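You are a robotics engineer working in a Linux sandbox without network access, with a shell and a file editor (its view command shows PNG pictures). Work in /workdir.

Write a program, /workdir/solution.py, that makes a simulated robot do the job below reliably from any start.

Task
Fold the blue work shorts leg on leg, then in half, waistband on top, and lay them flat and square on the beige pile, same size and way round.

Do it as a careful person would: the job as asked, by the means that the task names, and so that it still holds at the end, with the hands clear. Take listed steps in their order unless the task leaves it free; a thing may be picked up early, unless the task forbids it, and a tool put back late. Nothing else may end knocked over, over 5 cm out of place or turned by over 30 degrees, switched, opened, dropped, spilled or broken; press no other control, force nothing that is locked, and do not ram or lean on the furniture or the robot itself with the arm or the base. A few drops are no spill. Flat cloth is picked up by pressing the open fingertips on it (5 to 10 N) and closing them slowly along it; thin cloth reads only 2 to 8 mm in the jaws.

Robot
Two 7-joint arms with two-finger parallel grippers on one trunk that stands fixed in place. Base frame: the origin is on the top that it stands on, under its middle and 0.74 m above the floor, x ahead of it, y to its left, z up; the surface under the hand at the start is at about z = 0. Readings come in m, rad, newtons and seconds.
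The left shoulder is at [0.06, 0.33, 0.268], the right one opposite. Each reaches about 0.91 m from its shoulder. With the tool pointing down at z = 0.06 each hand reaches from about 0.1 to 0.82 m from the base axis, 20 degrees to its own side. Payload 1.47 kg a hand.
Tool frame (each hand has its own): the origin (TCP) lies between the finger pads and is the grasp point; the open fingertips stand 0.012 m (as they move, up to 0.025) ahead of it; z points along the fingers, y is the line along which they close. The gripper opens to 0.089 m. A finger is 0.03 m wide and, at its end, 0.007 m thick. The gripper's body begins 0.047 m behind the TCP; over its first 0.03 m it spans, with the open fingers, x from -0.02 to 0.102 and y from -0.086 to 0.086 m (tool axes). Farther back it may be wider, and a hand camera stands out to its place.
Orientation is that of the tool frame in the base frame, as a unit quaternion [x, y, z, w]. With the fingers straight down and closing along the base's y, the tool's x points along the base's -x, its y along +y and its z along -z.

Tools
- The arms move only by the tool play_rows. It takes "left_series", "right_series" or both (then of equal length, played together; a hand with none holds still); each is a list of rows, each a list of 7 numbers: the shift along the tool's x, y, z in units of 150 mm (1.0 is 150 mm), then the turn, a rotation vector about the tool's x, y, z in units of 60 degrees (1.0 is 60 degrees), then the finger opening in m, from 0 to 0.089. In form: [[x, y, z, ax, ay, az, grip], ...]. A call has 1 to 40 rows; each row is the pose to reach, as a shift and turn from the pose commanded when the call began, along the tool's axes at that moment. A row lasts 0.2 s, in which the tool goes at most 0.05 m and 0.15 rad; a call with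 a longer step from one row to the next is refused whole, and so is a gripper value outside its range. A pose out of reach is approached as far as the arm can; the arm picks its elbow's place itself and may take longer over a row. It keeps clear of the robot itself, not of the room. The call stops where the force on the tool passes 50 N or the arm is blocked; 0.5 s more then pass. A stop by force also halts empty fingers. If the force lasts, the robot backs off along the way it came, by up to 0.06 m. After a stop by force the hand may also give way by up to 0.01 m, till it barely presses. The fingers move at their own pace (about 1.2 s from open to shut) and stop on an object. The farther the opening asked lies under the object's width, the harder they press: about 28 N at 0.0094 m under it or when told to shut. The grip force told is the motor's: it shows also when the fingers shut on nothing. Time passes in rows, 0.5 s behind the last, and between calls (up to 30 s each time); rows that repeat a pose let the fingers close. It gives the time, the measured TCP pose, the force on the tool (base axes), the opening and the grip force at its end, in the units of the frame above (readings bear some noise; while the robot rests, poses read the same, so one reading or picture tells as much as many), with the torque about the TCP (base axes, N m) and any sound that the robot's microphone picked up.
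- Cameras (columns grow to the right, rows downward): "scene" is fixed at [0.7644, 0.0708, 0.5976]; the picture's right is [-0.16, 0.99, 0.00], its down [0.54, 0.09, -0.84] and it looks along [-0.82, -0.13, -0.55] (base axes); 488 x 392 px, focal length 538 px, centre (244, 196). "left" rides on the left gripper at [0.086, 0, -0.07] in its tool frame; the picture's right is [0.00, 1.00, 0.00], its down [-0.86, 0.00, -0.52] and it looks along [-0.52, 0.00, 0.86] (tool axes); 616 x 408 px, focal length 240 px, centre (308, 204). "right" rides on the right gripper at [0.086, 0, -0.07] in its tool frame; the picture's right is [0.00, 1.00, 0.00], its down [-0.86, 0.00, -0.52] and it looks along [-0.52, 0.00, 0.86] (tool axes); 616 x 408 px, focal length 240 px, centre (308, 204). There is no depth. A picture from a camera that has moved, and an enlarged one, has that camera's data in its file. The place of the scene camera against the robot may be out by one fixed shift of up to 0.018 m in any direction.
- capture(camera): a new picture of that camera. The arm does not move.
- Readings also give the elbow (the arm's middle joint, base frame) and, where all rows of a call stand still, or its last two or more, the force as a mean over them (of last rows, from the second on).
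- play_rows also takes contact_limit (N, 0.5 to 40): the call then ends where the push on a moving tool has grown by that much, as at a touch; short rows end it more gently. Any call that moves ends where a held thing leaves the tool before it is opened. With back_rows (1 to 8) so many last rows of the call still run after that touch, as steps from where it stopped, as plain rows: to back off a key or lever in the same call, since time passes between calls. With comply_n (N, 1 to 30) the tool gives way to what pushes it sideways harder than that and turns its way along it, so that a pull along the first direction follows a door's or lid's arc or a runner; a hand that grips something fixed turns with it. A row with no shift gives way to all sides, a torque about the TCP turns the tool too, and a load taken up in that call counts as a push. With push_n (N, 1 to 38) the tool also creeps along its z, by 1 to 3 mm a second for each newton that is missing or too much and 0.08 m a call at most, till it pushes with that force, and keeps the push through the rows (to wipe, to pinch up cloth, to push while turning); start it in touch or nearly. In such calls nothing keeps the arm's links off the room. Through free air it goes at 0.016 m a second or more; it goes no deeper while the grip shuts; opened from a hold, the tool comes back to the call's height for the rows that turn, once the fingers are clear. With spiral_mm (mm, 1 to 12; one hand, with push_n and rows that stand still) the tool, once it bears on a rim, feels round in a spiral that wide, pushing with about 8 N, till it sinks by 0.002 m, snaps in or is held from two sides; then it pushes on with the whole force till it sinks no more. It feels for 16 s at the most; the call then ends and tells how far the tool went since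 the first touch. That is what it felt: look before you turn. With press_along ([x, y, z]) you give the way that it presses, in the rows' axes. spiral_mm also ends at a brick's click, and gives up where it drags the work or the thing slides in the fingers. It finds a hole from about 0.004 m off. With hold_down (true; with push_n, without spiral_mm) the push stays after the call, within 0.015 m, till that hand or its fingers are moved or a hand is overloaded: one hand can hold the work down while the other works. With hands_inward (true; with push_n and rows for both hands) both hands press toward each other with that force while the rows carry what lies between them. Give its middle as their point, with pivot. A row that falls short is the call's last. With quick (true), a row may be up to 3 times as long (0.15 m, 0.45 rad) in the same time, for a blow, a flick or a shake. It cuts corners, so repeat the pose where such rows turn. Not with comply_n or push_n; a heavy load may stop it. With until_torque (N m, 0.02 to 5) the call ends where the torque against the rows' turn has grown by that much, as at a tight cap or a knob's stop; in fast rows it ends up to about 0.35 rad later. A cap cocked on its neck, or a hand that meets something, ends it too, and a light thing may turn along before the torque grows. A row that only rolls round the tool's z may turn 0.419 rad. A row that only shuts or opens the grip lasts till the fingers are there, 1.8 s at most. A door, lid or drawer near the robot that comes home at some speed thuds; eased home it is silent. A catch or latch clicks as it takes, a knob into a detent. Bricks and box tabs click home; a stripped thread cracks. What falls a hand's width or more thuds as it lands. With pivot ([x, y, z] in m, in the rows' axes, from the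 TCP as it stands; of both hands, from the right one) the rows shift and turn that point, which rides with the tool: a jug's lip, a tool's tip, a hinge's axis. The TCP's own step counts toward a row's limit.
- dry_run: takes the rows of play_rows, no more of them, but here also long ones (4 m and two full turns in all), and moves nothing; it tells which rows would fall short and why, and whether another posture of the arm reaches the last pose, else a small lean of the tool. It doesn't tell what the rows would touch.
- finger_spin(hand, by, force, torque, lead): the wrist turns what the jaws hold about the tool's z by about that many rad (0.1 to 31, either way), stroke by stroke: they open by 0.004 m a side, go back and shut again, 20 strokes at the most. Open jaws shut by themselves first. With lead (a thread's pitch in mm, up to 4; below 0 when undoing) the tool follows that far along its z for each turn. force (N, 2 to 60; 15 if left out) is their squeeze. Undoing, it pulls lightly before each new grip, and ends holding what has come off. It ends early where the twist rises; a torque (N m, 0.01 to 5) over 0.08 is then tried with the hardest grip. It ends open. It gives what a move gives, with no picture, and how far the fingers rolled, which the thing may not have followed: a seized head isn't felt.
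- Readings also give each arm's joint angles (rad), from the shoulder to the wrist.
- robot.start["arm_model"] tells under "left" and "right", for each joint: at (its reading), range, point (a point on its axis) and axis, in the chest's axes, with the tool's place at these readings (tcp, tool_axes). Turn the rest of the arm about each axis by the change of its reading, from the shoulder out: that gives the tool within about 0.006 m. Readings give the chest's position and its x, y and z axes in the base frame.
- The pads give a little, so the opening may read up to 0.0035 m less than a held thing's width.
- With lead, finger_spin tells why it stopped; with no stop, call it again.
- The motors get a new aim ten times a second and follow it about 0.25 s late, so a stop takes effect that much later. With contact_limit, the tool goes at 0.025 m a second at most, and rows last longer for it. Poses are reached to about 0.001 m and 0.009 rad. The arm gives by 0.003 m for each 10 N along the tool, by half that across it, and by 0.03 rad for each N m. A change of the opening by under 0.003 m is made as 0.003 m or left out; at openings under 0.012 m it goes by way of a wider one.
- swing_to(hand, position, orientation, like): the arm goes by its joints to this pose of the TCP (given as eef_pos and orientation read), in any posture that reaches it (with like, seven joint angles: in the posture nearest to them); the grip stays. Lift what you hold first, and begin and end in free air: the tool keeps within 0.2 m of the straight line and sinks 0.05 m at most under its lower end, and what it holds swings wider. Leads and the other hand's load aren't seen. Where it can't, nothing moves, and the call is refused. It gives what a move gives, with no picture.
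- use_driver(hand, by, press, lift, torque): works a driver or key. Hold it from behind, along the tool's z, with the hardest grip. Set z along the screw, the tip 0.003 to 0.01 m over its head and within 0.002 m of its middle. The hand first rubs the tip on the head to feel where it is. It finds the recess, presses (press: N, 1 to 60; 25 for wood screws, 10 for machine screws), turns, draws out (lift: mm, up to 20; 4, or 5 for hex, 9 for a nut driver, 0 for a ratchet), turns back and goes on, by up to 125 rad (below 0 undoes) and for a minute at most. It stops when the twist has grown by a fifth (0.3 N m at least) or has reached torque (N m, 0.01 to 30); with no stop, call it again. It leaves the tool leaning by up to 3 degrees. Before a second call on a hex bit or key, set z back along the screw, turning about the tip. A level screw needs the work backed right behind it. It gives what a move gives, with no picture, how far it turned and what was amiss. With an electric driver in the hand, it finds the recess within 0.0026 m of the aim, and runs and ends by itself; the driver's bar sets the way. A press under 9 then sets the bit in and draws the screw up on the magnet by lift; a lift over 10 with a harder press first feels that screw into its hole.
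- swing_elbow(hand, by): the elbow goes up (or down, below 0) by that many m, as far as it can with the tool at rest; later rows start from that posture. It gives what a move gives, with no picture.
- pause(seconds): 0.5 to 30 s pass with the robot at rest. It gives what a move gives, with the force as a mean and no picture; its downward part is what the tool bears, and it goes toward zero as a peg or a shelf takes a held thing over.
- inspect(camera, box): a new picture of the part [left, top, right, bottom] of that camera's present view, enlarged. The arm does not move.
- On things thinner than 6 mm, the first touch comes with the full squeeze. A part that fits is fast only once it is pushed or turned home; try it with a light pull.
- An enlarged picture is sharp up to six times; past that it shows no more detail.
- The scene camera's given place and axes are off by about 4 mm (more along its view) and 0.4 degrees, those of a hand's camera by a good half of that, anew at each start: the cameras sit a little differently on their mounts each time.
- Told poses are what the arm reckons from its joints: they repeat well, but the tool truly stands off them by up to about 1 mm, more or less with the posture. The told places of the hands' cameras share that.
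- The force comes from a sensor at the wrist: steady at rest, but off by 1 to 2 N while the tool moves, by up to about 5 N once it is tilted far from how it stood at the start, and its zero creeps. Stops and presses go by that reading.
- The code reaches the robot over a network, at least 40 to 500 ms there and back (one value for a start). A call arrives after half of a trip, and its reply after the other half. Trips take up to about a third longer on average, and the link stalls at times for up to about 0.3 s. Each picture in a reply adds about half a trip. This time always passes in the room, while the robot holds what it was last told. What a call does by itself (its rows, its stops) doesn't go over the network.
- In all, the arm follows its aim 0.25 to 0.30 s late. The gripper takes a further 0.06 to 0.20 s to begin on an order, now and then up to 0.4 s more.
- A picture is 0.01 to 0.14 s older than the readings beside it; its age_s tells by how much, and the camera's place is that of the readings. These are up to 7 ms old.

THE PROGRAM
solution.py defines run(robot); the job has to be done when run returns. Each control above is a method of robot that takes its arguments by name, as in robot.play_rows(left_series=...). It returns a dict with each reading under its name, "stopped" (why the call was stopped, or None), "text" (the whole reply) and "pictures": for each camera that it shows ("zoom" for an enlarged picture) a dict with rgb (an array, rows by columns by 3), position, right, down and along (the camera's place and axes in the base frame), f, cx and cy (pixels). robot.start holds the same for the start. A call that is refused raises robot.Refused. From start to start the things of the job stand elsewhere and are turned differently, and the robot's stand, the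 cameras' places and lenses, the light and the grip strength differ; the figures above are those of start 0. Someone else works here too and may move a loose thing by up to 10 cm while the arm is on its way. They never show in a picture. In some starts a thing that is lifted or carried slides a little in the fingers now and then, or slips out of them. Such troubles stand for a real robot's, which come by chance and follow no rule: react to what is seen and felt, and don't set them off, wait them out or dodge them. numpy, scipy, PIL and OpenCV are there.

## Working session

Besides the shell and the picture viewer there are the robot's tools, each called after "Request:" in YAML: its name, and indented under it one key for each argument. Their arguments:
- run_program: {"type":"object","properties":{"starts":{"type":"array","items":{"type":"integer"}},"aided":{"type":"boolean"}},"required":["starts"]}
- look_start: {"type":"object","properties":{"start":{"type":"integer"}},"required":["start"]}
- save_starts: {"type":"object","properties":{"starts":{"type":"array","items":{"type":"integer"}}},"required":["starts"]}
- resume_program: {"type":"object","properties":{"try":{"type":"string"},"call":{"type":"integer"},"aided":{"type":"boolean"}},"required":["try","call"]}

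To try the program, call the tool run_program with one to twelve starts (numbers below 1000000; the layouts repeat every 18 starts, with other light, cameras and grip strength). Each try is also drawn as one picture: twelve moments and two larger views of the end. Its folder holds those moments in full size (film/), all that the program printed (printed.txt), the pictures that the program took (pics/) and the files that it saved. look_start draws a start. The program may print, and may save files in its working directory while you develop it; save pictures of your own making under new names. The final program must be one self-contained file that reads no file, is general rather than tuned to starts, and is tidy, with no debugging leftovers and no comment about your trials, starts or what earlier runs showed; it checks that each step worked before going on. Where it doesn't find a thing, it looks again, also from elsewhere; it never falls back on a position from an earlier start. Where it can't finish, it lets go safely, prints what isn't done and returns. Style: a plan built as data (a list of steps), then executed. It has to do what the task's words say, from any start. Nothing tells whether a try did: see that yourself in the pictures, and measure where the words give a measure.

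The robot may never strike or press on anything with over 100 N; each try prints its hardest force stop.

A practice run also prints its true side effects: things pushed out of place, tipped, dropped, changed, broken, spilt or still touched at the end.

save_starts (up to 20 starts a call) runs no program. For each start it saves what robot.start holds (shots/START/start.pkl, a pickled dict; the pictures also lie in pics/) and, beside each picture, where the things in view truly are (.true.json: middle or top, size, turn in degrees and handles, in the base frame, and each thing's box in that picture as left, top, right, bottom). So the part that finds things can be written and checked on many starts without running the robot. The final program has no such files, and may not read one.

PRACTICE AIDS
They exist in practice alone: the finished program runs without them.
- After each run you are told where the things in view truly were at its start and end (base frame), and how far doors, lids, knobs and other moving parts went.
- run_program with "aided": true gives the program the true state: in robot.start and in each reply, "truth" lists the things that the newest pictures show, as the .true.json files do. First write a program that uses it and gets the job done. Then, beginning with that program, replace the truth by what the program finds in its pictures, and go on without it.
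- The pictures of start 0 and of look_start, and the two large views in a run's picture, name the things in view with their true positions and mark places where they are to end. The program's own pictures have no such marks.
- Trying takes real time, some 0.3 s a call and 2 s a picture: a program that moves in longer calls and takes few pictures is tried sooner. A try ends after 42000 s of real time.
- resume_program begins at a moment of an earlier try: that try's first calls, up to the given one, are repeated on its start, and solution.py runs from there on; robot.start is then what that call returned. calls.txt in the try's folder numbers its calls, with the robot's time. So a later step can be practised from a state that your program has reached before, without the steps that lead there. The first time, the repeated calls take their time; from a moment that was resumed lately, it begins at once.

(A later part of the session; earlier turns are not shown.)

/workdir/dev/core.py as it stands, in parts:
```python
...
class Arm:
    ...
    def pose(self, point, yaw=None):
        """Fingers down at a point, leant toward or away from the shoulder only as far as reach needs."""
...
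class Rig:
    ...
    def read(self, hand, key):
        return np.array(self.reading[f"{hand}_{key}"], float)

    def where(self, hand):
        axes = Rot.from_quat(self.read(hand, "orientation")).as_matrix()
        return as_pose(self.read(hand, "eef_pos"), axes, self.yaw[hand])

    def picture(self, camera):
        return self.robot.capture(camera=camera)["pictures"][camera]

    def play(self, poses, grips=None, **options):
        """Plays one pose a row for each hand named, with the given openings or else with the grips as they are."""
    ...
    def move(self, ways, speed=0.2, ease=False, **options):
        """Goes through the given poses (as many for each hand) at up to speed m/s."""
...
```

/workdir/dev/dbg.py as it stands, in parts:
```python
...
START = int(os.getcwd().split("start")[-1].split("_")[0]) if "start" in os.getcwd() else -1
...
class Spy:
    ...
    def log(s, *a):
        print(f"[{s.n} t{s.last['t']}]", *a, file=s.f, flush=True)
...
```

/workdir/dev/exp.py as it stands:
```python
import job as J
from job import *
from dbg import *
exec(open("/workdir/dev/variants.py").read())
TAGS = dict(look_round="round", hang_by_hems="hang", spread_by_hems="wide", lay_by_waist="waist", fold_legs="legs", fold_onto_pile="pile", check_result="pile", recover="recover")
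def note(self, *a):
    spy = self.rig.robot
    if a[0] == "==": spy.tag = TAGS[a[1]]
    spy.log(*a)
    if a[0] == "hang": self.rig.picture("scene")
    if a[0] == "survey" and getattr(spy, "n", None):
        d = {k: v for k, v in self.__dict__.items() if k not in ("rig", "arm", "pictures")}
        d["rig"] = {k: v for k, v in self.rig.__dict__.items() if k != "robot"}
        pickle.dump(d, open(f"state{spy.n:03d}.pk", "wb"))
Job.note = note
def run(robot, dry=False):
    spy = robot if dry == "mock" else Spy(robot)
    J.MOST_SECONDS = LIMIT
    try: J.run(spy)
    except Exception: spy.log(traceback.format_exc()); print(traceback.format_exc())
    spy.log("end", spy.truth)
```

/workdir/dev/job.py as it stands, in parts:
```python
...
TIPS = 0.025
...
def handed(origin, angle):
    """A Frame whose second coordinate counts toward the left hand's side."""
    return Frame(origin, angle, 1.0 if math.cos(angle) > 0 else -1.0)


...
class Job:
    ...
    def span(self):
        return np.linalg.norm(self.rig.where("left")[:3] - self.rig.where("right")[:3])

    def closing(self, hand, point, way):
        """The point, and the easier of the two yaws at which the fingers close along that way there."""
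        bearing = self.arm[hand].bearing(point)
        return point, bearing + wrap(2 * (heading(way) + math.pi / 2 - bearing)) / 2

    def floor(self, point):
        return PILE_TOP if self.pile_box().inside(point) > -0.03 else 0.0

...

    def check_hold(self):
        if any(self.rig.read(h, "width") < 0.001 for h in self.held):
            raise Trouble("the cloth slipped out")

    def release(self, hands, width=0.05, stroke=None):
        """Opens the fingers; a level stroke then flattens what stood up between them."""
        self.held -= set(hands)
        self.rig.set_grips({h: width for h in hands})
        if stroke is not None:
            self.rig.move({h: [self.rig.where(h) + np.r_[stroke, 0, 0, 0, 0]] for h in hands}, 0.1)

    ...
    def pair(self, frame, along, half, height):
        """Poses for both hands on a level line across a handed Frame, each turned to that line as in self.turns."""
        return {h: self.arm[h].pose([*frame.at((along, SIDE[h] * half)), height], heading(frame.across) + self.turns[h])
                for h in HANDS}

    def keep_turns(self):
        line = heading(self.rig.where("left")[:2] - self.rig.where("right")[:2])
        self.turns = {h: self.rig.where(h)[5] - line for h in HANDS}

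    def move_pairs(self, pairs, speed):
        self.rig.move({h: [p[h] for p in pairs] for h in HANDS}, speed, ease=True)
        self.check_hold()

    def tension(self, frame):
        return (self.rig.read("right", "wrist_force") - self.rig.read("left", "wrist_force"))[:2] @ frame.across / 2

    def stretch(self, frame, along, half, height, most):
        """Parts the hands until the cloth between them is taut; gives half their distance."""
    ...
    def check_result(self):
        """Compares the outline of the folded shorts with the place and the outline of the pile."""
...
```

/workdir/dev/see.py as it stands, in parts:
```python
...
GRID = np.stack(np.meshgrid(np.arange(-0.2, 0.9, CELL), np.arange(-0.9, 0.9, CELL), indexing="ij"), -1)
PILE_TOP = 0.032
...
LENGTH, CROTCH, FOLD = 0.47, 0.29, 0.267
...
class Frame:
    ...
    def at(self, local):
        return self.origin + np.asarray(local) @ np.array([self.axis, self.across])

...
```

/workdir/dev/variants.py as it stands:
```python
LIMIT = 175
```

View /workdir/runs/013_start146/film.png

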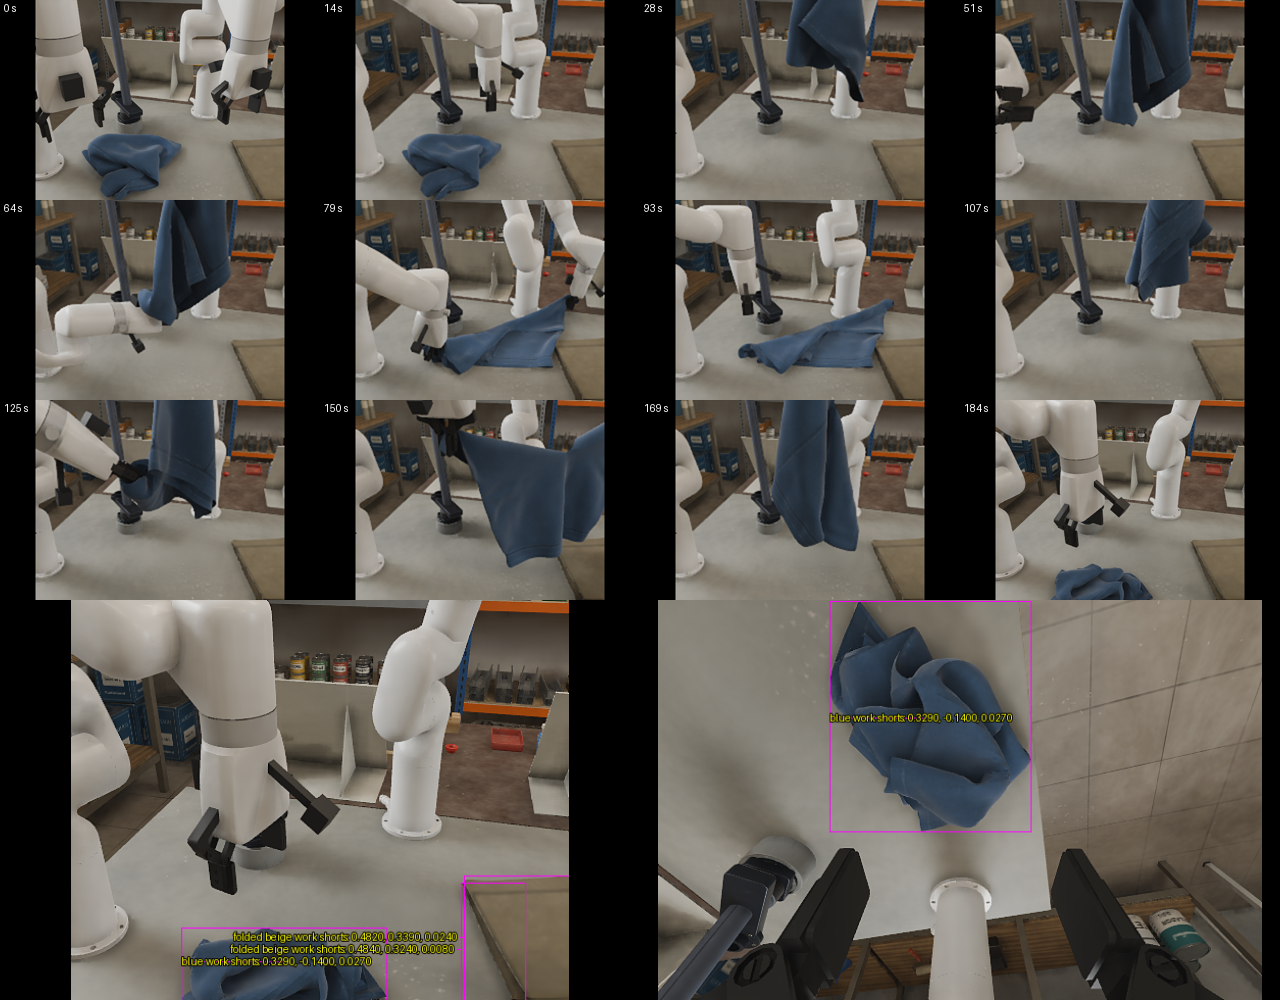

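```bash
cd /workdir; python3 - <<'EOF'
import glob,cv2,numpy as np
fs=sorted(glob.glob('runs/01[1-3]*/s*_scene_waist*.png'))
ims=[]
for f in fs:
    im=cv2.imread(f); im=np.clip(im*1.5,0,255).astype(np.uint8); cv2.putText(im,f[5:-4],(4,16),0,0.55,(0,0,255),2); ims.append(im)
ims+=[0*ims[0]]*(-len(ims)%4)
cv2.imwrite('/tmp/m.png',np.vstack([np.hstack(ims[i:i+4]) for i in range(0,len(ims),4)]))
EOF
sed -n '/^\[4[3-9] /p;/^\[5[0-3] /p' runs/013_start160/log.txt | grep "\]   \. " | cut -c1-250; echo; sed -n '/^\[12[8-9] /p;/^\[13[0-9] /p' runs/013_start148/log.txt | grep "\]   \. " | cut -c1-250
```

```text
[43 t90.8]   . play_rows 5 l p[0.535 0.005 0.028] F[0.5, -0.1, 6.1] w0.0028 q[ 0.4   0.63  0.22  1.8  -0.2   0.74 -0.93] r p[ 0.502 -0.332  0.028] F[0.0, 0.3, 6.2] w0.0028 q[ 0.65  0.35 -0.62  2.34  0.38  0.54 -1.76] 
[44 t95.9]   . play_rows 13 l p[0.371 0.006 0.536] F[-0.1, 0.0, -1.5] w0.0024 q[ 0.46  0.03  0.36  1.12 -0.01  1.86 -0.4 ] r p[ 0.476 -0.291  0.537] F[0.2, 0.2, -1.0] w0.0028 q[ 0.79  0.   -0.7   1.12  0.01  1.96 -1.83] 
[45 t96.8]   . play_rows 1 l p[0.366 0.016 0.541] F[0.2, -0.3, -1.3] w0.0024 q[ 0.45  0.03  0.36  1.1  -0.01  1.91 -0.41] r p[ 0.481 -0.299  0.54 ] F[0.2, 0.4, -1.4] w0.0028 q[ 0.78  0.01 -0.71  1.11  0.01  1.96 -1.86] 
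[46 t97.7]   . play_rows 1 l p[0.362 0.024 0.54 ] F[1.1, -2.6, -1.3] w0.0024 q[ 0.44  0.02  0.35  1.11 -0.    1.93 -0.42] r p[ 0.483 -0.307  0.54 ] F[-0.8, 2.8, -1.1] w0.0028 q[ 0.76  0.01 -0.72  1.11  0.01  1.95 -1.88] 
[48 t100.7]   . play_rows 9 l p[0.662 0.136 0.52 ] F[1.1, -3.2, -1.4] w0.0024 q[ 0.19  0.24  0.16  1.11 -0.05  1.23 -0.87] r p[ 0.784 -0.199  0.52 ] F[-0.8, 2.3, -1.1] w0.0028 q[ 0.61  0.46 -0.66  1.09  0.43  0.8  -1.95] 
[49 t105.7]   . play_rows 21 l p[ 0.177 -0.045  0.038] F[2.0, -2.5, 0.1] w0.0021 q[ 0.68  0.15  0.57  2.53 -0.18  0.49  0.19] r p[ 0.298 -0.375  0.036] F[0.7, 3.1, 2.6] w0.0028 q[ 0.44 -0.4  -0.8   3.   -0.58  0.54 -1.73] 
[50 t108.6]   . play_rows 1 l p[ 0.176 -0.044  0.036] F[-0.1, -0.1, -0.1] w0.05 q[ 0.68  0.15  0.57  2.53 -0.18  0.48  0.19] r p[ 0.298 -0.375  0.037] F[0.2, 0.0, 0.1] w0.0504 q[ 0.44 -0.4  -0.8   3.   -0.58  0.54 -1.73] 
[51 t109.9]   . play_rows 3 l p[ 0.138 -0.058  0.036] F[0.2, 0.1, 0.0] w0.05 q[ 0.75  0.17  0.6   2.52 -0.21  0.49  0.31] r p[ 0.26  -0.389  0.036] F[0.4, 0.3, 0.1] w0.0504 q[ 0.25 -0.56 -0.79  3.09 -0.7   0.63 -1.76] 
[52 t111.2]   . play_rows 3 l p[ 0.138 -0.058  0.14 ] F[0.3, -0.1, -0.1] w0.05 q[ 0.72 -0.15  0.64  2.45  0.12  0.82  0.07] r p[ 0.26  -0.389  0.14 ] F[0.3, -0.2, 0.0] w0.0504 q[ 0.24 -1.   -0.56  2.96 -0.49  1.2  -1.79] 
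[53 t112.9]   . swing_to  l p[0.367 0.329 0.383] F[0.1, -0.6, -0.2] w0.05 q[ 0.   -0.75 -0.    2.29 -0.    1.38  0.01] 

[128 t263.2]   . play_rows 5 l p[ 0.474 -0.062  0.028] F[-0.6, -0.5, 5.2] w0.0031 q[-1.67 -0.82  2.3   1.78  0.77  0.9  -1.35] r p[ 0.451 -0.383  0.028] F[-1.1, 0.2, 6.7] w0.0052 q[ 0.08  0.17 -0.2   2.52  0.07  0.46  1.45] 
[129 t268.4]   . play_rows 13 l p[ 0.45  -0.078  0.536] F[-0.5, -1.1, -1.7] w0.0029 q[-1.4  -0.28  1.9   1.12  0.37  1.5  -0.95] r p[ 0.449 -0.373  0.537] F[0.1, 0.0, -1.1] w0.0052 q[ 0.07 -0.03 -0.17  1.14 -0.01  2.03  1.47] 
[130 t269.5]   . play_rows 1 l p[ 0.45  -0.067  0.539] F[-0.4, -0.9, -1.2] w0.0029 q[-1.39 -0.27  1.88  1.11  0.35  1.52 -0.95] r p[ 0.449 -0.384  0.54 ] F[0.6, 0.0, -1.3] w0.0047 q[ 0.05 -0.02 -0.19  1.12  0.    2.04  1.43] 
[131 t270.5]   . play_rows 1 l p[ 0.45  -0.056  0.54 ] F[-0.4, -1.2, -1.3] w0.0029 q[-1.42 -0.28  1.88  1.09  0.36  1.56 -0.96] r p[ 0.45  -0.393  0.54 ] F[0.1, 0.2, -1.1] w0.0047 q[ 0.04 -0.01 -0.2   1.1  -0.01  2.05  1.41] 
[132 t271.6]   . play_rows 1 l p[ 0.448 -0.049  0.54 ] F[-0.6, -6.1, -1.6] w0.0029 q[-1.4  -0.26  1.87  1.1   0.34  1.58 -0.97] r p[ 0.45  -0.401  0.54 ] F[0.7, 5.8, -0.7] w0.0052 q[ 0.03 -0.02 -0.21  1.12  0.    2.03  1.38] 
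[134 t274.6]   . play_rows 7 l p[ 0.692 -0.049  0.521] F[-0.7, -3.2, -2.1] w0.0029 q[-1.98 -0.58  2.09  1.06  0.76  0.89 -1.34] r p[ 0.691 -0.4    0.52 ] F[0.3, 2.1, -0.7] w0.0044 q[ 0.04  0.25 -0.19  1.1   0.06  1.24  1.43] 
[135 t279.3]   . play_rows 20 l p[ 0.252 -0.055  0.036] F[1.6, -2.3, 0.5] w0.0031 q[-0.98 -0.44  2.13  2.36  0.66  0.63 -0.93] r p[ 0.252 -0.395  0.037] F[2.1, 1.8, 4.1] w0.0047 q[-0.08 -0.38 -0.32  3.02 -0.19  0.67  1.36] 
[136 t281.4]   . play_rows 1 l p[ 0.252 -0.055  0.036] F[-0.1, -0.9, 0.2] w0.0499 q[-0.98 -0.44  2.13  2.36  0.66  0.63 -0.93] r p[ 0.252 -0.395  0.037] F[0.2, 0.0, 0.2] w0.0491 q[-0.08 -0.38 -0.31  3.02 -0.19  0.67  1.37] 
[137 t283.4]   . play_rows 2 l p[ 0.212 -0.054  0.036] F[-0.1, -0.5, -0.3] w0.0504 q[-0.84 -0.4   2.08  2.43  0.64  0.6  -0.83] r p[ 0.211 -0.395  0.035] F[0.9, 0.0, 0.2] w0.0491 q[-0.19 -0.56 -0.31  3.14 -0.27  0.75  1.35] 
[138 t284.6]   . swing_elbow -0.018493085241557905 l p[ 0.212 -0.054  0.036] F[0.3, -0.7, -0.1] w0.0499 q[-0.71 -0.54  1.95  2.4   0.83  0.7  -0.96] 
[139 t286.7]   . play_rows 3 l p[ 0.212 -0.055  0.14 ] F[0.2, -0.5, -0.5] w0.0504 q[-0.29 -0.49  1.42  2.35  0.6   0.95 -0.83] r p[ 0.211 -0.396  0.14 ] F[0.3, 0.2, 0.1] w0.0491 q[-0.18 -0.94 -0.23  2.97 -0.18  1.3   1.34] 
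```

View /tmp/m.png

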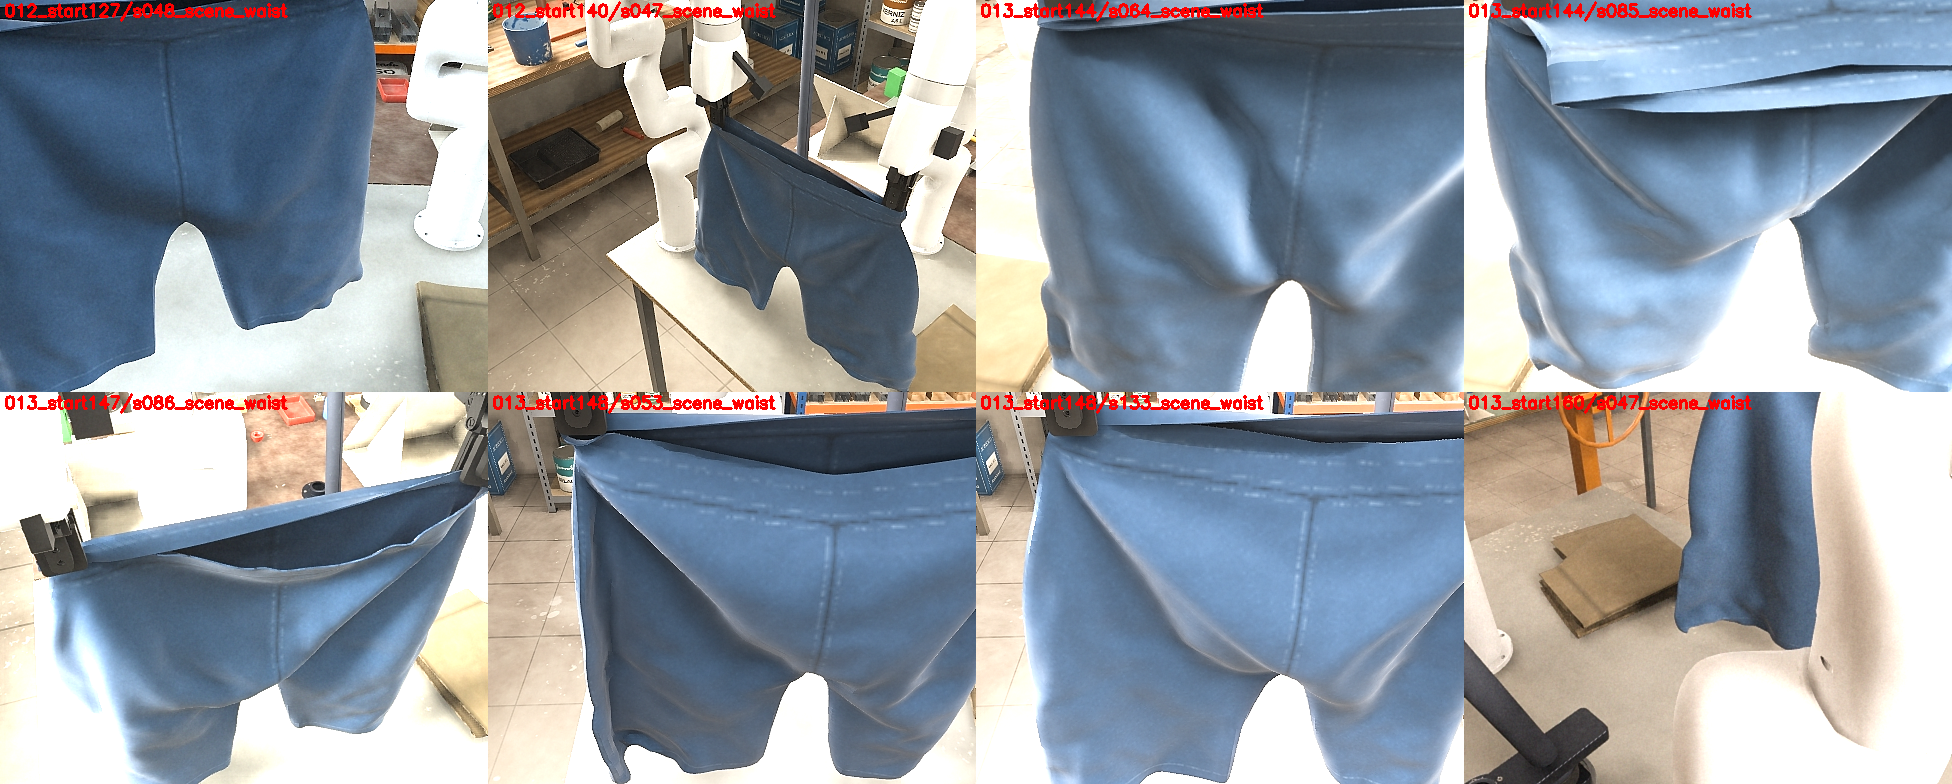

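```bash
cd /workdir; mkdir -p dev/old/v013 && cp dev/core.py dev/see.py dev/job.py dev/exp.py dev/old/v013/; diff <(sed -n '/def lay_by_waist/,/def check_result/p' dev/old/v012/job.py) <(sed -n '/def lay_by_waist/,/def check_result/p' dev/job.py) | grep "^<" | head -50; grep -n "def pinch" -A3 dev/old/v012/job.py; grep "pinch" runs/012_start127/log.txt runs/012_start140/log.txt | cut -c1-240; sed -n '38,42p;76,80p' runs/013_start160/calls.txt; sed -n '74,78p' runs/012_start127/calls.txt; cat dev/mockrun.py; cat solution.py
```

```text
<         hips = self.find_hips()
<         ways = {h: unit(hips.axis - self.diagonal * SIDE[h] * hips.across) for h in HANDS}
<         self.pinch({h: (hips.at((0.018, SIDE[h] * (WAIST - 0.018))), ways[h]) for h in HANDS}, self.waist_width)
<         mover, other = ("right", "left") if seams > 0 else ("left", "right")
<         spots = [((0.02, -0.17), [mover], 8), ((0.02, 0.17), [mover], 4), ((0.25, -0.26), [mover], 4), ((0.43, 0.26), [mover], 0),
<                  ((0.25, 0.0), [mover], 8), ((0.26, 0.27), [other], 12)]
<         frame = self.place(0.0 if self.pile.axis[0] > 0 else math.pi, 0.17, fill(FLAT), [((s, w * seams), h, k) for (s, w), h, k in spots])
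<         self.lift(self.pair(frame, 0.2, half, height))
<         self.lay(frame, half, LENGTH, self.sweep)
<         self.mover = mover
<         self.pinch({hand: (tip + 0.018 * way, way)}, self.page_width)
<         start, end = rig.where(hand), goal + 0.024 * goal_way
<             path.append(self.arm[hand].pose([*point, TIPS + 0.018 + 0.85 * radius * math.sin(math.pi * share)], start[5] + share * turn))
<         self.release([hand], sweep={hand: -self.sweep * goal_way} if self.sweep else None)
<         self.turn_over(shorts.at((0.018, -WAIST)), shorts.across, shorts.at((0.018, WAIST)), -shorts.across)
<         self.note("strip", misfit, shorts.local(strip.origin), strip.angle - shorts.angle)
<         if misfit > self.strip_limit:
<         rig, shorts, pile = self.rig, self.shorts, self.pile
<         line = FOLD - 0.017
<         ends = dict(zip((self.mover, OTHER[self.mover]), edges + [self.fold_inset, -self.fold_inset]))
<         way = shorts.axis if self.fold_along else shorts.across
<         self.pinch({h: (shorts.at((line, w)), way) for h, w in ends.items()}, self.fold_width, 0.012, self.fold_force)
<         self.keep_turns()
<         half = self.span() / 2
<         there = handed(pile.at((0.0, np.ptp(edges) / 2)), pile.angle)
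<         self.move_pairs([self.pair(here, 0.0, half, top + line + 0.04)], 0.15, ease=True)
<         self.move_pairs([self.pair(there, -0.025, half, top + line + 0.03)], 0.15, ease=True)
<         self.note("hang", self.tension(there))
<         self.move_pairs([self.pair(there, s, half, top + h) for s, h in
<                          ((0.02, line - 0.03), (line - 0.04, 0.06), (line, 0.018))], 0.12, ease=True)
<         self.release(HANDS, sweep={h: self.fold_sweep * SIDE[h] * there.across for h in HANDS} if self.fold_sweep else None)
<         self.survey()
<         self.check_result()
105:    def pinch(self, spots, width=0.05, above=0.008, force=6):
106-        """Presses open fingertips on the cloth and closes them along it. spots: hand -> (point, way to close)."""
107-        rig, ways = self.rig, {}
108-        for hand, (point, direction) in spots.items():
runs/012_start127/log.txt:[9 t26.8] pinch {'right': (array([0.33 , 0.079, 0.032]), np.float64(6.7))}
runs/012_start127/log.txt:[43 t111.9] pinch {'left': (array([0.483, 0.006, 0.029]), np.float64(9.5)), 'right': (array([ 0.504, -0.329,  0.027]), np.float64(4.8))}
runs/012_start127/log.txt:[59 t153.6] pinch {'right': (array([ 0.256, -0.348,  0.029]), np.float64(7.6))}
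runs/012_start127/log.txt:[69 t182.2] pinch {'right': (array([ 0.466, -0.35 ,  0.026]), np.float64(3.9))}
runs/012_start127/log.txt:[79 t214.0] pinch {'right': (array([ 0.407, -0.091,  0.03 ]), np.float64(7.3)), 'left': (array([0.346, 0.114, 0.03 ]), np.float64(7.6))}
runs/012_start140/log.txt:[9 t18.5] pinch {'right': (array([0.211, 0.055, 0.034]), np.float64(5.6))}
runs/012_start140/log.txt:[43 t89.9] pinch {'left': (array([0.455, 0.363, 0.06 ]), np.float64(3.2)), 'right': (array([0.485, 0.028, 0.03 ]), np.float64(3.2))}
runs/012_start140/log.txt:[60 t122.8] pinch {'right': (array([ 0.126, -0.064,  0.029]), np.float64(4.8))}
runs/012_start140/log.txt:[71 t147.0] pinch {'right': (array([ 0.244, -0.241,  0.029]), np.float64(2.8))}
runs/012_start140/log.txt:[82 t175.5] pinch {'right': (array([ 0.427, -0.084,  0.031]), np.float64(8.0)), 'left': (array([0.591, 0.066, 0.029]), np.float64(3.6))}
38 77.3 s swing_to
39 77.5 s capture
40 77.7 s capture
41 81.2 s play_rows
42 82.7 s play_rows
76 160.7 s swing_to
77 160.8 s capture
78 161.1 s capture
79 164.3 s play_rows
80 165.6 s play_rows
74 199.1 s swing_to
75 199.6 s capture
76 200.3 s capture
77 204.0 s play_rows
78 205.6 s play_rows
"""runs exp.py on the kinematic stand-in, with ideal outcomes"""
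import sys, glob, json, pickle
sys.path.insert(0, "/workdir/dev"); sys.path.insert(0, "/tmp")
import exp, job as J
from exp import *
from kin import Mock
from t2 import report
TABLES = {0: (0.29, -0.175, 0), 1: (0.25, 0.11, 0), 16: (0.25, 0.11, 0), 2: (0.265, 0.115, -45), 14: (0.265, 0.115, -45), 7: (0.2, -0.13, 0), 11: (0.2, -0.13, 0), 4: (0.25, 0.015, 0), 5: (0.25, 0.015, 0), 10: (0.25, 0.015, 0)}
def setup(layout):
    m = Mock(layout); m.last = {"t": 0}; m.truth = None
    m.log = lambda *a: (print("   ", *a) if a[0] in ("round", "place", "TROUBLE") or "Traceback" in str(a[0]) else None)
    th = [t for f in glob.glob(f"/workdir/shots/{layout if layout != 12 else 3}/pics/*.true.json") for t in json.load(open(f))["things"]]
    pile = [t for t in th if "beige" in t["name"] and t["centre"][2] > 0.02][0]; heap = [t for t in th if "blue" in t["name"]][0]
    x, y, a = TABLES.get(layout, (0.25, -0.085, 0))
    J.table_tone = lambda p: (0, 150)
    J.find_table = lambda *k: Box([x, y], toward(math.radians(a)), [0.7, 1.1])
    table = J.find_table()
    Rig.picture = lambda s, c: None
    def paint(P):
        im = np.zeros(GRID.shape[:2], np.uint8); cv2.fillPoly(im, [((P - GRID[0, 0]) / CELL)[:, ::-1].astype(np.int32)], 1); return (im > 0) & (table.inside(GRID) > 0.004)
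    ang = math.radians(pile["yaw"] - 90); PF = Frame(Frame(pile["centre"][:2], ang).at((-0.135, -0.154)), ang)
    J.pile_mask = lambda *k: paint(PF.at(FOLDED)) & (m.tag != "pile")
    state = {"n": 0}
    place = Job.__dict__.get("place0") or Job.place; Job.place0 = place
    def pl(s, *k): state["frame"] = place(s, *k); state["job"] = s; return state["frame"]
    Job.place = pl
    def shape():
        t = m.tag
        if t in ("round", "recover"): return np.array(heap["centre"][:2]) + [[0.1, 0.1], [0.1, -0.1], [-0.1, -0.1], [-0.1, 0.1]]
        f = state["frame"]
        if t == "wide": return f.at(np.r_[[0.36, 0] - SEAM[:6] * [1, -1], [(0, 0.32), (0.07, 0), (0, -0.32)], [0.36, 0] - SEAM[5::-1]])
        if t == "waist": return f.at(FLAT - [0.018, 0])
        if t == "pile": return PF.at(FOLDED)
        f = state["job"].shorts; state["n"] += 1
        if state["n"] == 1: return f.at(np.r_[FLAT[:9], [(0.44, -0.1), (0.25, -0.25), (0.12, 0.0), (0, 0)]])
        return f.at(np.r_[FLAT[:9], [(0, 0)]])
    J.cloth_mask = lambda *k: paint(shape())
    def find_tip(s, hand, height):
        top = s.rig.where(OTHER[hand]); axis = top[:2]; tip = np.r_[axis + [0.04, 0.04], top[2] - (0.66 if state.setdefault("tips", []).append(1) or len(state["tips"]) > int(__import__("os").environ.get("N", 1)) else 0.55)]
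        for shift in (0.19, -0.06): s.rig.move({hand: [s.side_pose(hand, [axis[0] + shift, axis[1] + 0.25 * SIDE[hand], height], 1.25)]}, 0.4)
        s.rig.move({hand: [s.side_pose(hand, [tip[0], axis[1] + 0.25 * SIDE[hand], tip[2] + 0.02], 1.4), s.side_pose(hand, tip + [0.0, 0.14 * SIDE[hand], 0.0])]}, 0.3)
        return tip
    Job.find_tip = find_tip
    Job.tension = lambda s, f: 3.0 * (s.span() > (0.63 if m.tag == "wide" else 0.34))
    return m
def detail(m):
    import os
    h = os.environ.get("H")
    if not h: return
    arm = Arm(m.start, h); last = None
    for tag, t, q, err in m.trace[::int(os.environ.get("S", 3))]:
        if h not in err or tag not in os.environ.get("T", tag): continue
        tcp, tool, P, A = arm.forward(q[h]); L = arm.links(q[h]); hi = L[L[:, 2] > 0.535]
        print(f"{tag} {t:5.1f} tcp{np.round(tcp,2)} el{np.round(P[3],2)} wr{np.round(P[4],2)} y{(hi[:,1]*SIDE[h]).max() if len(hi) else 0:5.2f} sw{arm.swivel(q[h]):5.2f} q{np.round(q[h],1)} e{err[h][0]:.3f}")
if __name__ == "__main__":
    for layout in map(int, sys.argv[1:]):
        print("LAYOUT", layout); m = setup(layout); exp.START = layout + 18; exp.run(m, "mock"); report(m); detail(m); print(getattr(m, "swings", []))
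import sys; sys.path.insert(0, "/workdir/dev")
from exp import run
```

```bash
cd /workdir; cat dev/old/v012/variants.py dev/old/v012/exp.py 2>/dev/null | head -60; grep -n "diagonal\|fold_along\|waist_width" dev/old/v012/job.py | head; head -3 runs/012_start127/log.txt; head -3 runs/012_start140/log.txt; python3 -c "
import pickle,sys; sys.path.insert(0,'dev'); import job
for f in ('012_start127/state076','012_start140/state056'):
    d=pickle.load(open('runs/'+f+'.pk','rb')); print({k:v for k,v in d.items() if isinstance(v,(int,float,str,bool))}, list(d), list(d['rig']))"; sed -n '/^\[7[7-9] /p' runs/012_start127/log.txt | cut -c1-300
```

```text
LIMIT = 140
VAR = {129: {},
       130: dict(fold_along=True, fold_inset=0.014),
       133: dict(fold_width=0.065, fold_inset=0.026, fold_sweep=0.04),
       127: dict(sweep=0.0, fold_along=True, fold_inset=0.02, fold_width=0.07),
       140: dict(page_width=0.04, waist_width=0.04, fold_width=0.04, fold_inset=0.014, fold_sweep=0.03),
       126: dict(fold_sweep=0.04)}
from job import *
from dbg import *
VAR = {}
BASE = dict(diagonal=0.0, waist_width=0.05, sweep=0.04, page_width=0.05, strip_limit=0.03, fold_inset=0.019, fold_along=False, fold_width=0.05, fold_force=8, fold_sweep=0.0)
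exec(open("/workdir/dev/variants.py").read())
class Dev(Job):
    def note(self, *a):
        self.spy.log(*a)
        if a[0] == "hang": self.rig.picture("scene")
        if a[0] == "survey": self.save()
    def save(self):
        d = {k: v for k, v in self.__dict__.items() if k not in ("rig", "arm", "spy", "pictures")}
        d["rig"] = {k: v for k, v in self.rig.__dict__.items() if k != "robot"}
        if getattr(self.spy, "n", None): pickle.dump(d, open(f"state{self.spy.n:03d}.pk", "wb"))
def run(robot, dry=False):
    spy = robot if dry == "mock" else Spy(robot)
    try: main(spy)
    except Exception: spy.log(traceback.format_exc()); print(traceback.format_exc())
def main(spy):
    job = Dev(spy); job.spy = spy
    job.__dict__.update(BASE); job.__dict__.update(VAR.get(START, {})); spy.log("variant", VAR.get(START, {}))
    def tag(t): spy.tag = t; spy.log("==", t)
    tag("round"); job.look_round()
    steps = [s for _, s in PLAN]; k = 0
    while k < len(steps):
        try:
            if k < 0:
                tag("recover"); k = steps.index(job.recover())
            tag(["hang", "wide", "waist", "legs", "pile"][k]); steps[k](job); k += 1
        except Trouble as e:
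            spy.log("TROUBLE", e)
            if spy.last["t"] > LIMIT: break
            k = -1
    spy.log("end", spy.truth)
355:        ways = {h: unit(hips.axis - self.diagonal * SIDE[h] * hips.across) for h in HANDS}
356:        self.pinch({h: (hips.at((0.018, SIDE[h] * (WAIST - 0.018))), ways[h]) for h in HANDS}, self.waist_width)
419:        way = shorts.axis if self.fold_along else shorts.across
[0 t0.0] variant {'sweep': 0.0, 'fold_along': True, 'fold_inset': 0.02, 'fold_width': 0.07}
[0 t0.0] == round
[1 t4.3]   . swing_to  l p[0.368 0.16  0.478] F[0.2, 0.6, -0.3] w0.0888 q[-0.15 -0.63  0.44  1.89  0.18  1.54  0.27] 
[0 t0.0] variant {'page_width': 0.04, 'waist_width': 0.04, 'fold_width': 0.04, 'fold_inset': 0.014, 'fold_sweep': 0.03}
[0 t0.0] == round
[1 t3.9]   . swing_to  l p[0.368 0.16  0.478] F[0.1, 0.4, 0.0] w0.0888 q[-0.14 -0.63  0.44  1.89  0.18  1.54  0.28] 
{'picks': 1, 'diagonal': 0.0, 'waist_width': 0.05, 'sweep': 0.0, 'page_width': 0.05, 'strip_limit': 0.03, 'fold_inset': 0.02, 'fold_along': True, 'fold_width': 0.07, 'fold_force': 8, 'fold_sweep': 0.0, 'near': 'left', 'free': 'right', 'mover': 'right'} ['held', 'picks', 'diagonal', 'waist_width', 'sweep', 'page_width', 'strip_limit', 'fold_inset', 'fold_along', 'fold_width', 'fold_force', 'fold_sweep', 'tone', 'table', 'pile', 'near', 'free', 'spot', 'mask', 'turns', 'shorts', 'mover', 'rig'] ['reading', 'arm', 'grip', 'fence', 'yaw']
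{'picks': 1, 'diagonal': 0.0, 'waist_width': 0.04, 'sweep': 0.04, 'page_width': 0.04, 'strip_limit': 0.03, 'fold_inset': 0.014, 'fold_along': False, 'fold_width': 0.04, 'fold_force': 8, 'fold_sweep': 0.03, 'near': 'left', 'free': 'right'} ['held', 'picks', 'diagonal', 'waist_width', 'sweep', 'page_width', 'strip_limit', 'fold_inset', 'fold_along', 'fold_width', 'fold_force', 'fold_sweep', 'tone', 'table', 'pile', 'near', 'free', 'spot', 'mask', 'turns', 'rig'] ['reading', 'arm', 'grip', 'fence', 'yaw']
[77 t204.0]   . play_rows 7 l p[0.344 0.115 0.1  ] F[-1.1, 0.5, -1.2] w0.07 q[ 0.45 -0.16  0.2   2.62  0.06  0.68 -0.68] r p[ 0.405 -0.091  0.1  ] F[0.8, -0.4, 1.2] w0.0703 q[ 1.29  0.05 -0.68  2.4   0.05  0.7  -1.29] 
[77 t204.0]   .. left joints allow a turn about the tool's z of: [2.443, -3.84] | right joints allow a turn about the tool's z of: [4.363, -1.745]
[78 t205.6]   . play_rows 3 l p[0.344 0.115 0.038] F[-0.1, 1.1, -2.4] w0.07 q[ 0.44  0.03  0.21  2.66 -0.02  0.45 -0.62] r p[ 0.406 -0.091  0.037] F[0.0, -1.4, 2.4] w0.0703 q[ 1.27  0.25 -0.64  2.43  0.3   0.53 -1.48] 
[78 t205.6]   .. left joints allow a turn about the tool's z of: [2.443, -3.665] | right joints allow a turn about the tool's z of: [5.061, -1.745]
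[79 t214.0]   . play_rows 5 l p[0.346 0.114 0.03 ] F[0.4, 3.6, 6.4] w0.0076 q[ 0.43  0.06  0.21  2.66 -0.04  0.41 -0.61] r p[ 0.407 -0.091  0.03 ] F[0.3, -2.2, 9.0] w0.0073 q[ 1.24  0.27 -0.61  2.43  0.34  0.5  -1.51] 
[79 t214.0]   .. left joints allow a turn about the tool's z of: [2.443, -3.665] | right joints allow a turn about the tool's z of: [5.061, -1.745]
[79 t214.0] pinch {'right': (array([ 0.407, -0.091,  0.03 ]), np.float64(7.3)), 'left': (array([0.346, 0.114, 0.03 ]), np.float64(7.6))}
```

```bash
cd /workdir; cat > dev/exp.py <<'EOF'
import job as J
from job import *
from dbg import *
import glob, time
RESUME = None
exec(open("/workdir/dev/variants.py").read())
TAGS = dict(look_round="round", hang_by_hems="hang", spread_by_hems="wide", lay_by_waist="waist", fold_legs="legs", fold_onto_pile="pile", check_result="pile", recover="recover")
def note(self, *a):
    spy = self.rig.robot
    if a[0] == "==": spy.tag = TAGS.get(a[1], a[1])
    spy.log(*a)
    if a[0] == "hang": self.rig.picture("scene")
    if a[0] == "survey" and getattr(spy, "n", None):
        d = {k: v for k, v in self.__dict__.items() if k not in ("rig", "arm", "pictures")}
        d["rig"] = {k: v for k, v in self.rig.__dict__.items() if k != "robot"}
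        pickle.dump(d, open(f"state{spy.n:03d}.pk", "wb"))
Job.note = note
def load(spy, run, call):
    d = pickle.load(open(f"/workdir/runs/{run}/state{call:03d}.pk", "rb"))
    job, rig = Job.__new__(Job), Rig.__new__(Rig)
    rig.__dict__.update(d.pop("rig")); rig.robot = spy
    job.__dict__.update(loose_corner=None); job.__dict__.update(d); job.rig, job.arm = rig, rig.arm
    spy.n, spy.last = call, rig.reading
    return job
def run(robot, dry=False):
    if dry != "mock" and "t" not in robot.start: robot.start["t"] = 0
    spy = robot if dry == "mock" else Spy(robot)
    J.MOST_SECONDS = LIMIT; t0 = time.time()
    try:
        for f in sorted(glob.glob(f"/workdir/dev/queue/{START}_*.py")) if dry != "mock" else ():
            try: os.rename(f, f + ".done")
            except OSError: continue
            text = open(f + ".done").read(); spy.log("trial", f, time.ctime(), "\n" + text)
            exec(text, dict(globals(), spy=spy)); break
        else: J.run(spy)
    except Exception: spy.log(traceback.format_exc()); print(traceback.format_exc())
    spy.log("end", time.ctime(), time.time() - t0, spy.truth)
EOF
mkdir -p dev/queue
python3 - <<'EOF'
s=open('/workdir/dev/job.py').read()
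s=s.replace('''    def check_hold(self):''','''    def scoop(self, edges, width=0.045, outside=0.008, force=8, pin=1.0, tilt=0.04):
        """Takes all layers at an edge: one fingertip pins the cloth while the other sweeps the edge up against it.

        edges: hand -> (point on the edge, way into the cloth)."""
        rig, ways = self.rig, {}
        for hand, (edge, way) in edges.items():
            point, yaw = self.closing(hand, edge + (width / 2 - outside) * way, way)
            rig.grip[hand] = width
            ways[hand] = [self.arm[hand].pose([*point, z + self.floor(point)], yaw) + np.r_[0, 0, 0, tilt * way, 0] for z in (0.1, TIPS + 0.01)]
        rig.move({h: w[:1] for h, w in ways.items()}, 0.45)
        rig.move({h: w[1:] for h, w in ways.items()}, 0.15)
        widths = width * np.array([1, 1, 0.8, 0.6, 0.4, 0.2, 0, 0])
        rig.play({h: [rig.where(h) + np.r_[pin * (width - w) / 2 * way, 0, 0, 0, 0] for w in widths] for h, (_, way) in edges.items()},
                 {h: widths for h in edges}, push_n=force)
        self.note("scoop", {h: (rig.read(h, "eef_pos"), rig.read(h, "wrist_force"), 1000 * rig.read(h, "width")) for h in edges})
        self.held |= set(edges)

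    def check_hold(self):''')
open('/workdir/dev/job.py','w').write(s)
EOF
cat > dev/trials.py <<'EOF'
from exp import *
def final(self, width=(0.045, 0.045), outside=0.008, force=8, pin=1.0, tilt=0.04, line=0.262, edges=None, stroke=0.0):
    self.note("==", "pile")
    shorts, pile, rig = self.shorts, self.pile, self.rig
    local = shorts.local(GRID[self.mask])
    if edges is None: edges = np.percentile(local[abs(local[:, 0] - line) < 0.015, 1], [0.5, 99.5])
    self.note("edges", edges)
    fold, seam = self.mover, OTHER[self.mover]
    self.scoop({fold: (shorts.at((line, edges[0])), shorts.across), seam: (shorts.at((line, edges[1])), -shorts.across)}, width[0], outside, force, pin, tilt)
    for h in HANDS: rig.picture(h)
    mid = shorts.local((rig.where("left")[:2] + rig.where("right")[:2]) / 2)
    here, there, half = handed(shorts.at(mid), shorts.angle), handed(pile.at((0.0, mid[1] - edges[0] + 0.005)), pile.angle), self.span() / 2
    self.keep_turns()
    top = PILE_TOP + TIPS
    self.move_pairs([self.pair(here, 0.0, half, top + line + 0.04)], 0.15)
    self.note("hang", self.tension(here))
    half = self.stretch(here, 0.0, half, top + line + 0.04, half + 0.025)
    self.move_pairs([self.pair(there, -0.025, half, top + line + 0.03)], 0.15)
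    self.note("hang", self.tension(there))
    way = ((0.02, line - 0.03), (FOLD - 0.055, 0.06), (FOLD - 0.015, 0.018))
    self.move_pairs([self.pair(there, along, half, top + height) for along, height in way], 0.12)
    self.note("hang")
    self.release(HANDS)
    self.check_result()
EOF
cat > dev/queue/127_a.py <<'EOF'
import trials
job = load(spy, "012_start127", 76)
trials.final(job)
EOF
```

```text
(no output)
```

Request:
resume_program:
  try: "012_start127"
  call: 76
  aided: true

```text
start 127: the program ran to its end; ended at 236 s after 18 calls; force stops 0; side effects: none; picture: runs/014_start127/film.png
truly, at the start (base frame, m): blue work shorts middle [0.359, -0.054, 0.027], its own corners (two of the hem, then the upper outer ends) [[0.335, -0.002, 0.001], [0.289, -0.118, 0.001], [0.31, -0.064, 0.013], [0.279, -0.017, 0.001]], the middle of its top edge [0.278, -0.172, 0.034], 24% lying open
truly, at the end (base frame, m): blue work shorts middle [0.365, 0.311, 0.045], its own corners (two of the hem, then the upper outer ends) [[0.391, 0.497, 0.039], [0.33, 0.206, 0.003], [0.188, 0.296, 0.024], [0.262, 0.43, 0.052]], the middle of its top edge [0.23, 0.247, 0.056], 34% lying open; folded beige work shorts middle [0.38, 0.379, 0.024], turned 85.0 degrees; folded beige work shorts middle [0.388, 0.373, 0.008], turned 82.0 degrees
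Traceback (most recent call last):
  File "/workdir/dev/exp.py", line 34, in run
    exec(text, dict(globals(), spy=spy)); break
    ~~~~^^^^^^^^^^^^^^^^^^^^^^^^^^^^^^^^
  File "<string>", line 3, in <module>
  File "/workdir/dev/trials.py", line 24, in final
    self.check_result()
    ~~~~~~~~~~~~~~~~~^^
  File "/workdir/dev/job.py", line 520, in check_result
    raise Trouble("the shorts do not lie folded on the pile")
core.Trouble: the shorts do not lie folded on the pile
```

```bash
cd /workdir; ls runs | tail -3; cut -c1-300 runs/014*/log.txt | grep -v "joints allow"
```

```text
013_start151
013_start160
014_start127
[0 t200.3] trial /workdir/dev/queue/127_a.py Mon Dec 28 11:22:38 2026 
import trials
job = load(spy, "012_start127", 76)
trials.final(job)

[76 t199.1] == pile
[76 t199.1] edges [0.007 0.261]
[77 t202.9]   . play_rows 6 l p[0.349 0.124 0.1  ] F[-0.1, 0.0, -0.4] w0.0451 q[ 0.04 -0.21  0.59  2.65  0.24  0.66  0.76] r p[ 0.425 -0.09   0.099] F[-0.3, 0.5, 0.0] w0.0451 q[ 0.96  0.09 -0.39  2.35  0.1   0.7   0.16] 
[78 t205.3]   . play_rows 3 l p[0.351 0.123 0.035] F[-0.1, -0.2, -0.4] w0.0451 q[-0.01  0.04  0.62  2.69  0.    0.39  0.93] r p[ 0.425 -0.088  0.035] F[0.0, 0.1, 0.3] w0.0451 q[ 0.92  0.26 -0.34  2.38  0.25  0.52  0.05] 
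[79 t208.4]   . play_rows 8 l p[0.36  0.101 0.029] F[0.1, 2.4, 7.6] w0.0095 q[ 0.03  0.12  0.59  2.62 -0.13  0.37  1.06] r p[ 0.419 -0.065  0.028] F[0.7, -1.0, 6.9] w0.0115 q[ 0.94  0.29 -0.3   2.35  0.26  0.5   0.08] 
[79 t208.4] scoop {'right': (array([ 0.419, -0.065,  0.028]), array([ 0.7, -1. ,  6.9]), np.float64(11.5)), 'left': (array([0.36 , 0.101, 0.029]), array([0.1, 2.4, 7.6]), np.float64(9.5))}
[80 t208.4] pic s080_left_pile {'own_corners': [[0.527, 0.22, 0.028], [0.52, 0.237, 0.007], [0.151, -0.014, 0.023], [0.156, -0.008, 0.033]], 'neck': [0.187, -0.185, 0.021], 'lies_open': 0.42, 'top_z': 0.038}
[81 t208.4] pic s081_right_pile {'own_corners': [[0.527, 0.22, 0.028], [0.52, 0.237, 0.007], [0.151, -0.014, 0.023], [0.156, -0.008, 0.033]], 'neck': [0.187, -0.185, 0.021], 'lies_open': 0.42, 'top_z': 0.038}
[82 t213.8]   . play_rows 14 l p[0.362 0.101 0.355] F[-0.1, -0.6, -1.0] w0.0039 q[ 0.04 -0.38  0.48  2.    0.18  1.49  0.8 ] r p[ 0.418 -0.065  0.355] F[-0.1, 0.6, -1.8] w0.0104 q[ 0.94 -0.11 -0.29  1.79 -0.03  1.46  0.33] 
[82 t213.8] hang 0.566933563590746
[83 t213.8] pic s083_scene_pile {'own_corners': [[0.389, 0.157, 0.17], [0.442, 0.044, 0.003], [0.356, -0.1, 0.05], [0.298, 0.035, 0.12]], 'neck': [0.336, -0.142, 0.122], 'lies_open': 0.16, 'top_z': 0.354}
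[84 t215.7]   . play_rows 1 l p[0.357 0.108 0.361] F[1.6, -5.9, -1.3] w0.0045 q[ 0.04 -0.42  0.46  2.02  0.18  1.49  0.78] r p[ 0.421 -0.073  0.359] F[-1.5, 6.2, -1.9] w0.0104 q[ 0.93 -0.12 -0.29  1.79 -0.03  1.46  0.31] 
[84 t215.7] stretch 0.09813462713372081 6.224034718678249
[85 t219.9]   . play_rows 16 l p[0.226 0.465 0.35 ] F[0.1, -0.8, -0.9] w0.0039 q[ 0.03 -1.   -0.35  2.37 -0.3   1.74 -0.32] r p[0.211 0.279 0.344] F[0.2, 0.9, -1.7] w0.0084 q[ 1.35  0.46 -0.02  1.13  0.    1.42  1.43] 
[85 t219.9] hang 0.8509143084939071
[86 t219.9] pic s086_scene_pile {'own_corners': [[0.263, 0.504, 0.165], [0.32, 0.206, 0.005], [0.149, 0.29, 0.033], [0.152, 0.432, 0.112]], 'neck': [0.099, 0.265, 0.111], 'lies_open': 0.19, 'top_z': 0.349}
[87 t225.5]   . play_rows 19 l p[0.504 0.434 0.077] F[-1.0, -0.5, -0.1] w0.0039 q[ 0.28  0.22 -0.51  2.28  0.18  0.67 -0.46] r p[0.486 0.257 0.077] F[-1.4, 0.4, 0.8] w0.0081 q[ 0.97  0.95 -0.05  1.1   0.05  0.92  1.02] 
[87 t225.5] hang
[88 t225.5] pic s088_scene_pile {'own_corners': [[0.391, 0.497, 0.04], [0.33, 0.206, 0.003], [0.188, 0.294, 0.028], [0.263, 0.431, 0.052]], 'neck': [0.232, 0.245, 0.058], 'lies_open': 0.34, 'top_z': 0.076}
[89 t228.2]   . play_rows 1 l p[0.504 0.434 0.077] F[-0.5, -0.7, -0.3] w0.0501 q[ 0.28  0.22 -0.51  2.28  0.18  0.67 -0.46] r p[0.486 0.256 0.076] F[-0.1, 0.3, 0.2] w0.0496 q[ 0.97  0.95 -0.05  1.1   0.05  0.92  1.02] 
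[90 t229.9]   . play_rows 2 l p[0.504 0.435 0.14 ] F[-0.2, -0.4, -0.4] w0.0501 q[ 0.3   0.08 -0.54  2.23  0.06  0.84 -0.38] r p[0.486 0.256 0.139] F[0.2, 0.1, 0.2] w0.0496 q[ 0.97  0.88 -0.05  1.03  0.04  1.06  1.02] 
[91 t232.0]   . swing_to  l p[0.369 0.342 0.384] F[0.1, 0.0, -0.6] w0.0501 q[-0.04 -0.74 -0.    2.28  0.01  1.38 -0.05] 
[92 t234.7]   . swing_to  r p[ 0.297 -0.111  0.589] F[0.0, 0.4, -0.2] w0.0496 q[ 0.96 -0.33 -0.01  1.34 -0.25  1.96  0.83] 
[93 t234.7] pic s093_right_pile {'own_corners': [[0.391, 0.497, 0.039], [0.33, 0.206, 0.003], [0.188, 0.296, 0.024], [0.262, 0.43, 0.052]], 'neck': [0.23, 0.247, 0.056], 'lies_open': 0.34, 'top_z': 0.077}
[94 t234.7] pic s094_left_pile {'own_corners': [[0.391, 0.497, 0.039], [0.33, 0.206, 0.003], [0.188, 0.296, 0.024], [0.262, 0.43, 0.052]], 'neck': [0.23, 0.247, 0.056], 'lies_open': 0.34, 'top_z': 0.077}
[94 t234.7] survey 0.07858125 [0.231 0.238] -0.09486390439196413 0.12994661645532904
[94 t234.7] fit 0.012608784457120999 0.07893750000000001 0.0031000000000000003
[94 t234.7] Traceback (most recent call last):
  File "/workdir/dev/exp.py", line 34, in run
    exec(text, dict(globals(), spy=spy)); break
    ~~~~^^^^^^^^^^^^^^^^^^^^^^^^^^^^^^^^
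  File "<string>", line 3, in <module>
  File "/workdir/dev/trials.py", line 24, in final
    self.check_result()
    ~~~~~~~~~~~~~~~~~^^
  File "/workdir/dev/job.py", line 520, in check_result
    raise Trouble("the shorts do not lie folded on the pile")
core.Trouble: the shorts do not lie folded on the pile

[94 t234.7] end Mon Dec 28 11:33:40 2026 662.2192256450653 [{'name': 'blue work shorts', 'centre': [0.365, 0.311, 0.045], 'corners': [[0.511, 0.222, 0.035], [0.547, 0.479, 0.053], [0.263, 0.437, 0.045], [0.22, 0.187, 0.032]], 'top_z': 0.077, 'own_corners': [[0.391, 0.497, 0.039], [0.33, 0.206, 0.003
```

```bash
cd /workdir; python3 - <<'EOF'
import glob,cv2,numpy as np
ims=[]
for f in ['s080_left_pile','s081_right_pile']:
    im=cv2.imread(f'runs/014_start127/{f}.png')[150:408,130:486]; ims.append(cv2.resize(np.clip(im*1.6,0,255).astype(np.uint8),(976,707),interpolation=cv2.INTER_CUBIC))
top=np.hstack(ims)
b=[cv2.imread(f'runs/014_start127/{f}_scene_pile.png') for f in ('s083','s086','s088')]+[cv2.imread('runs/012_start127/s081_scene_pile.png')]
cv2.imwrite('/tmp/m.png',np.vstack([top,np.clip(np.hstack(b)*1.4,0,255).astype(np.uint8)]))
EOF
```

```text
(no output)
```

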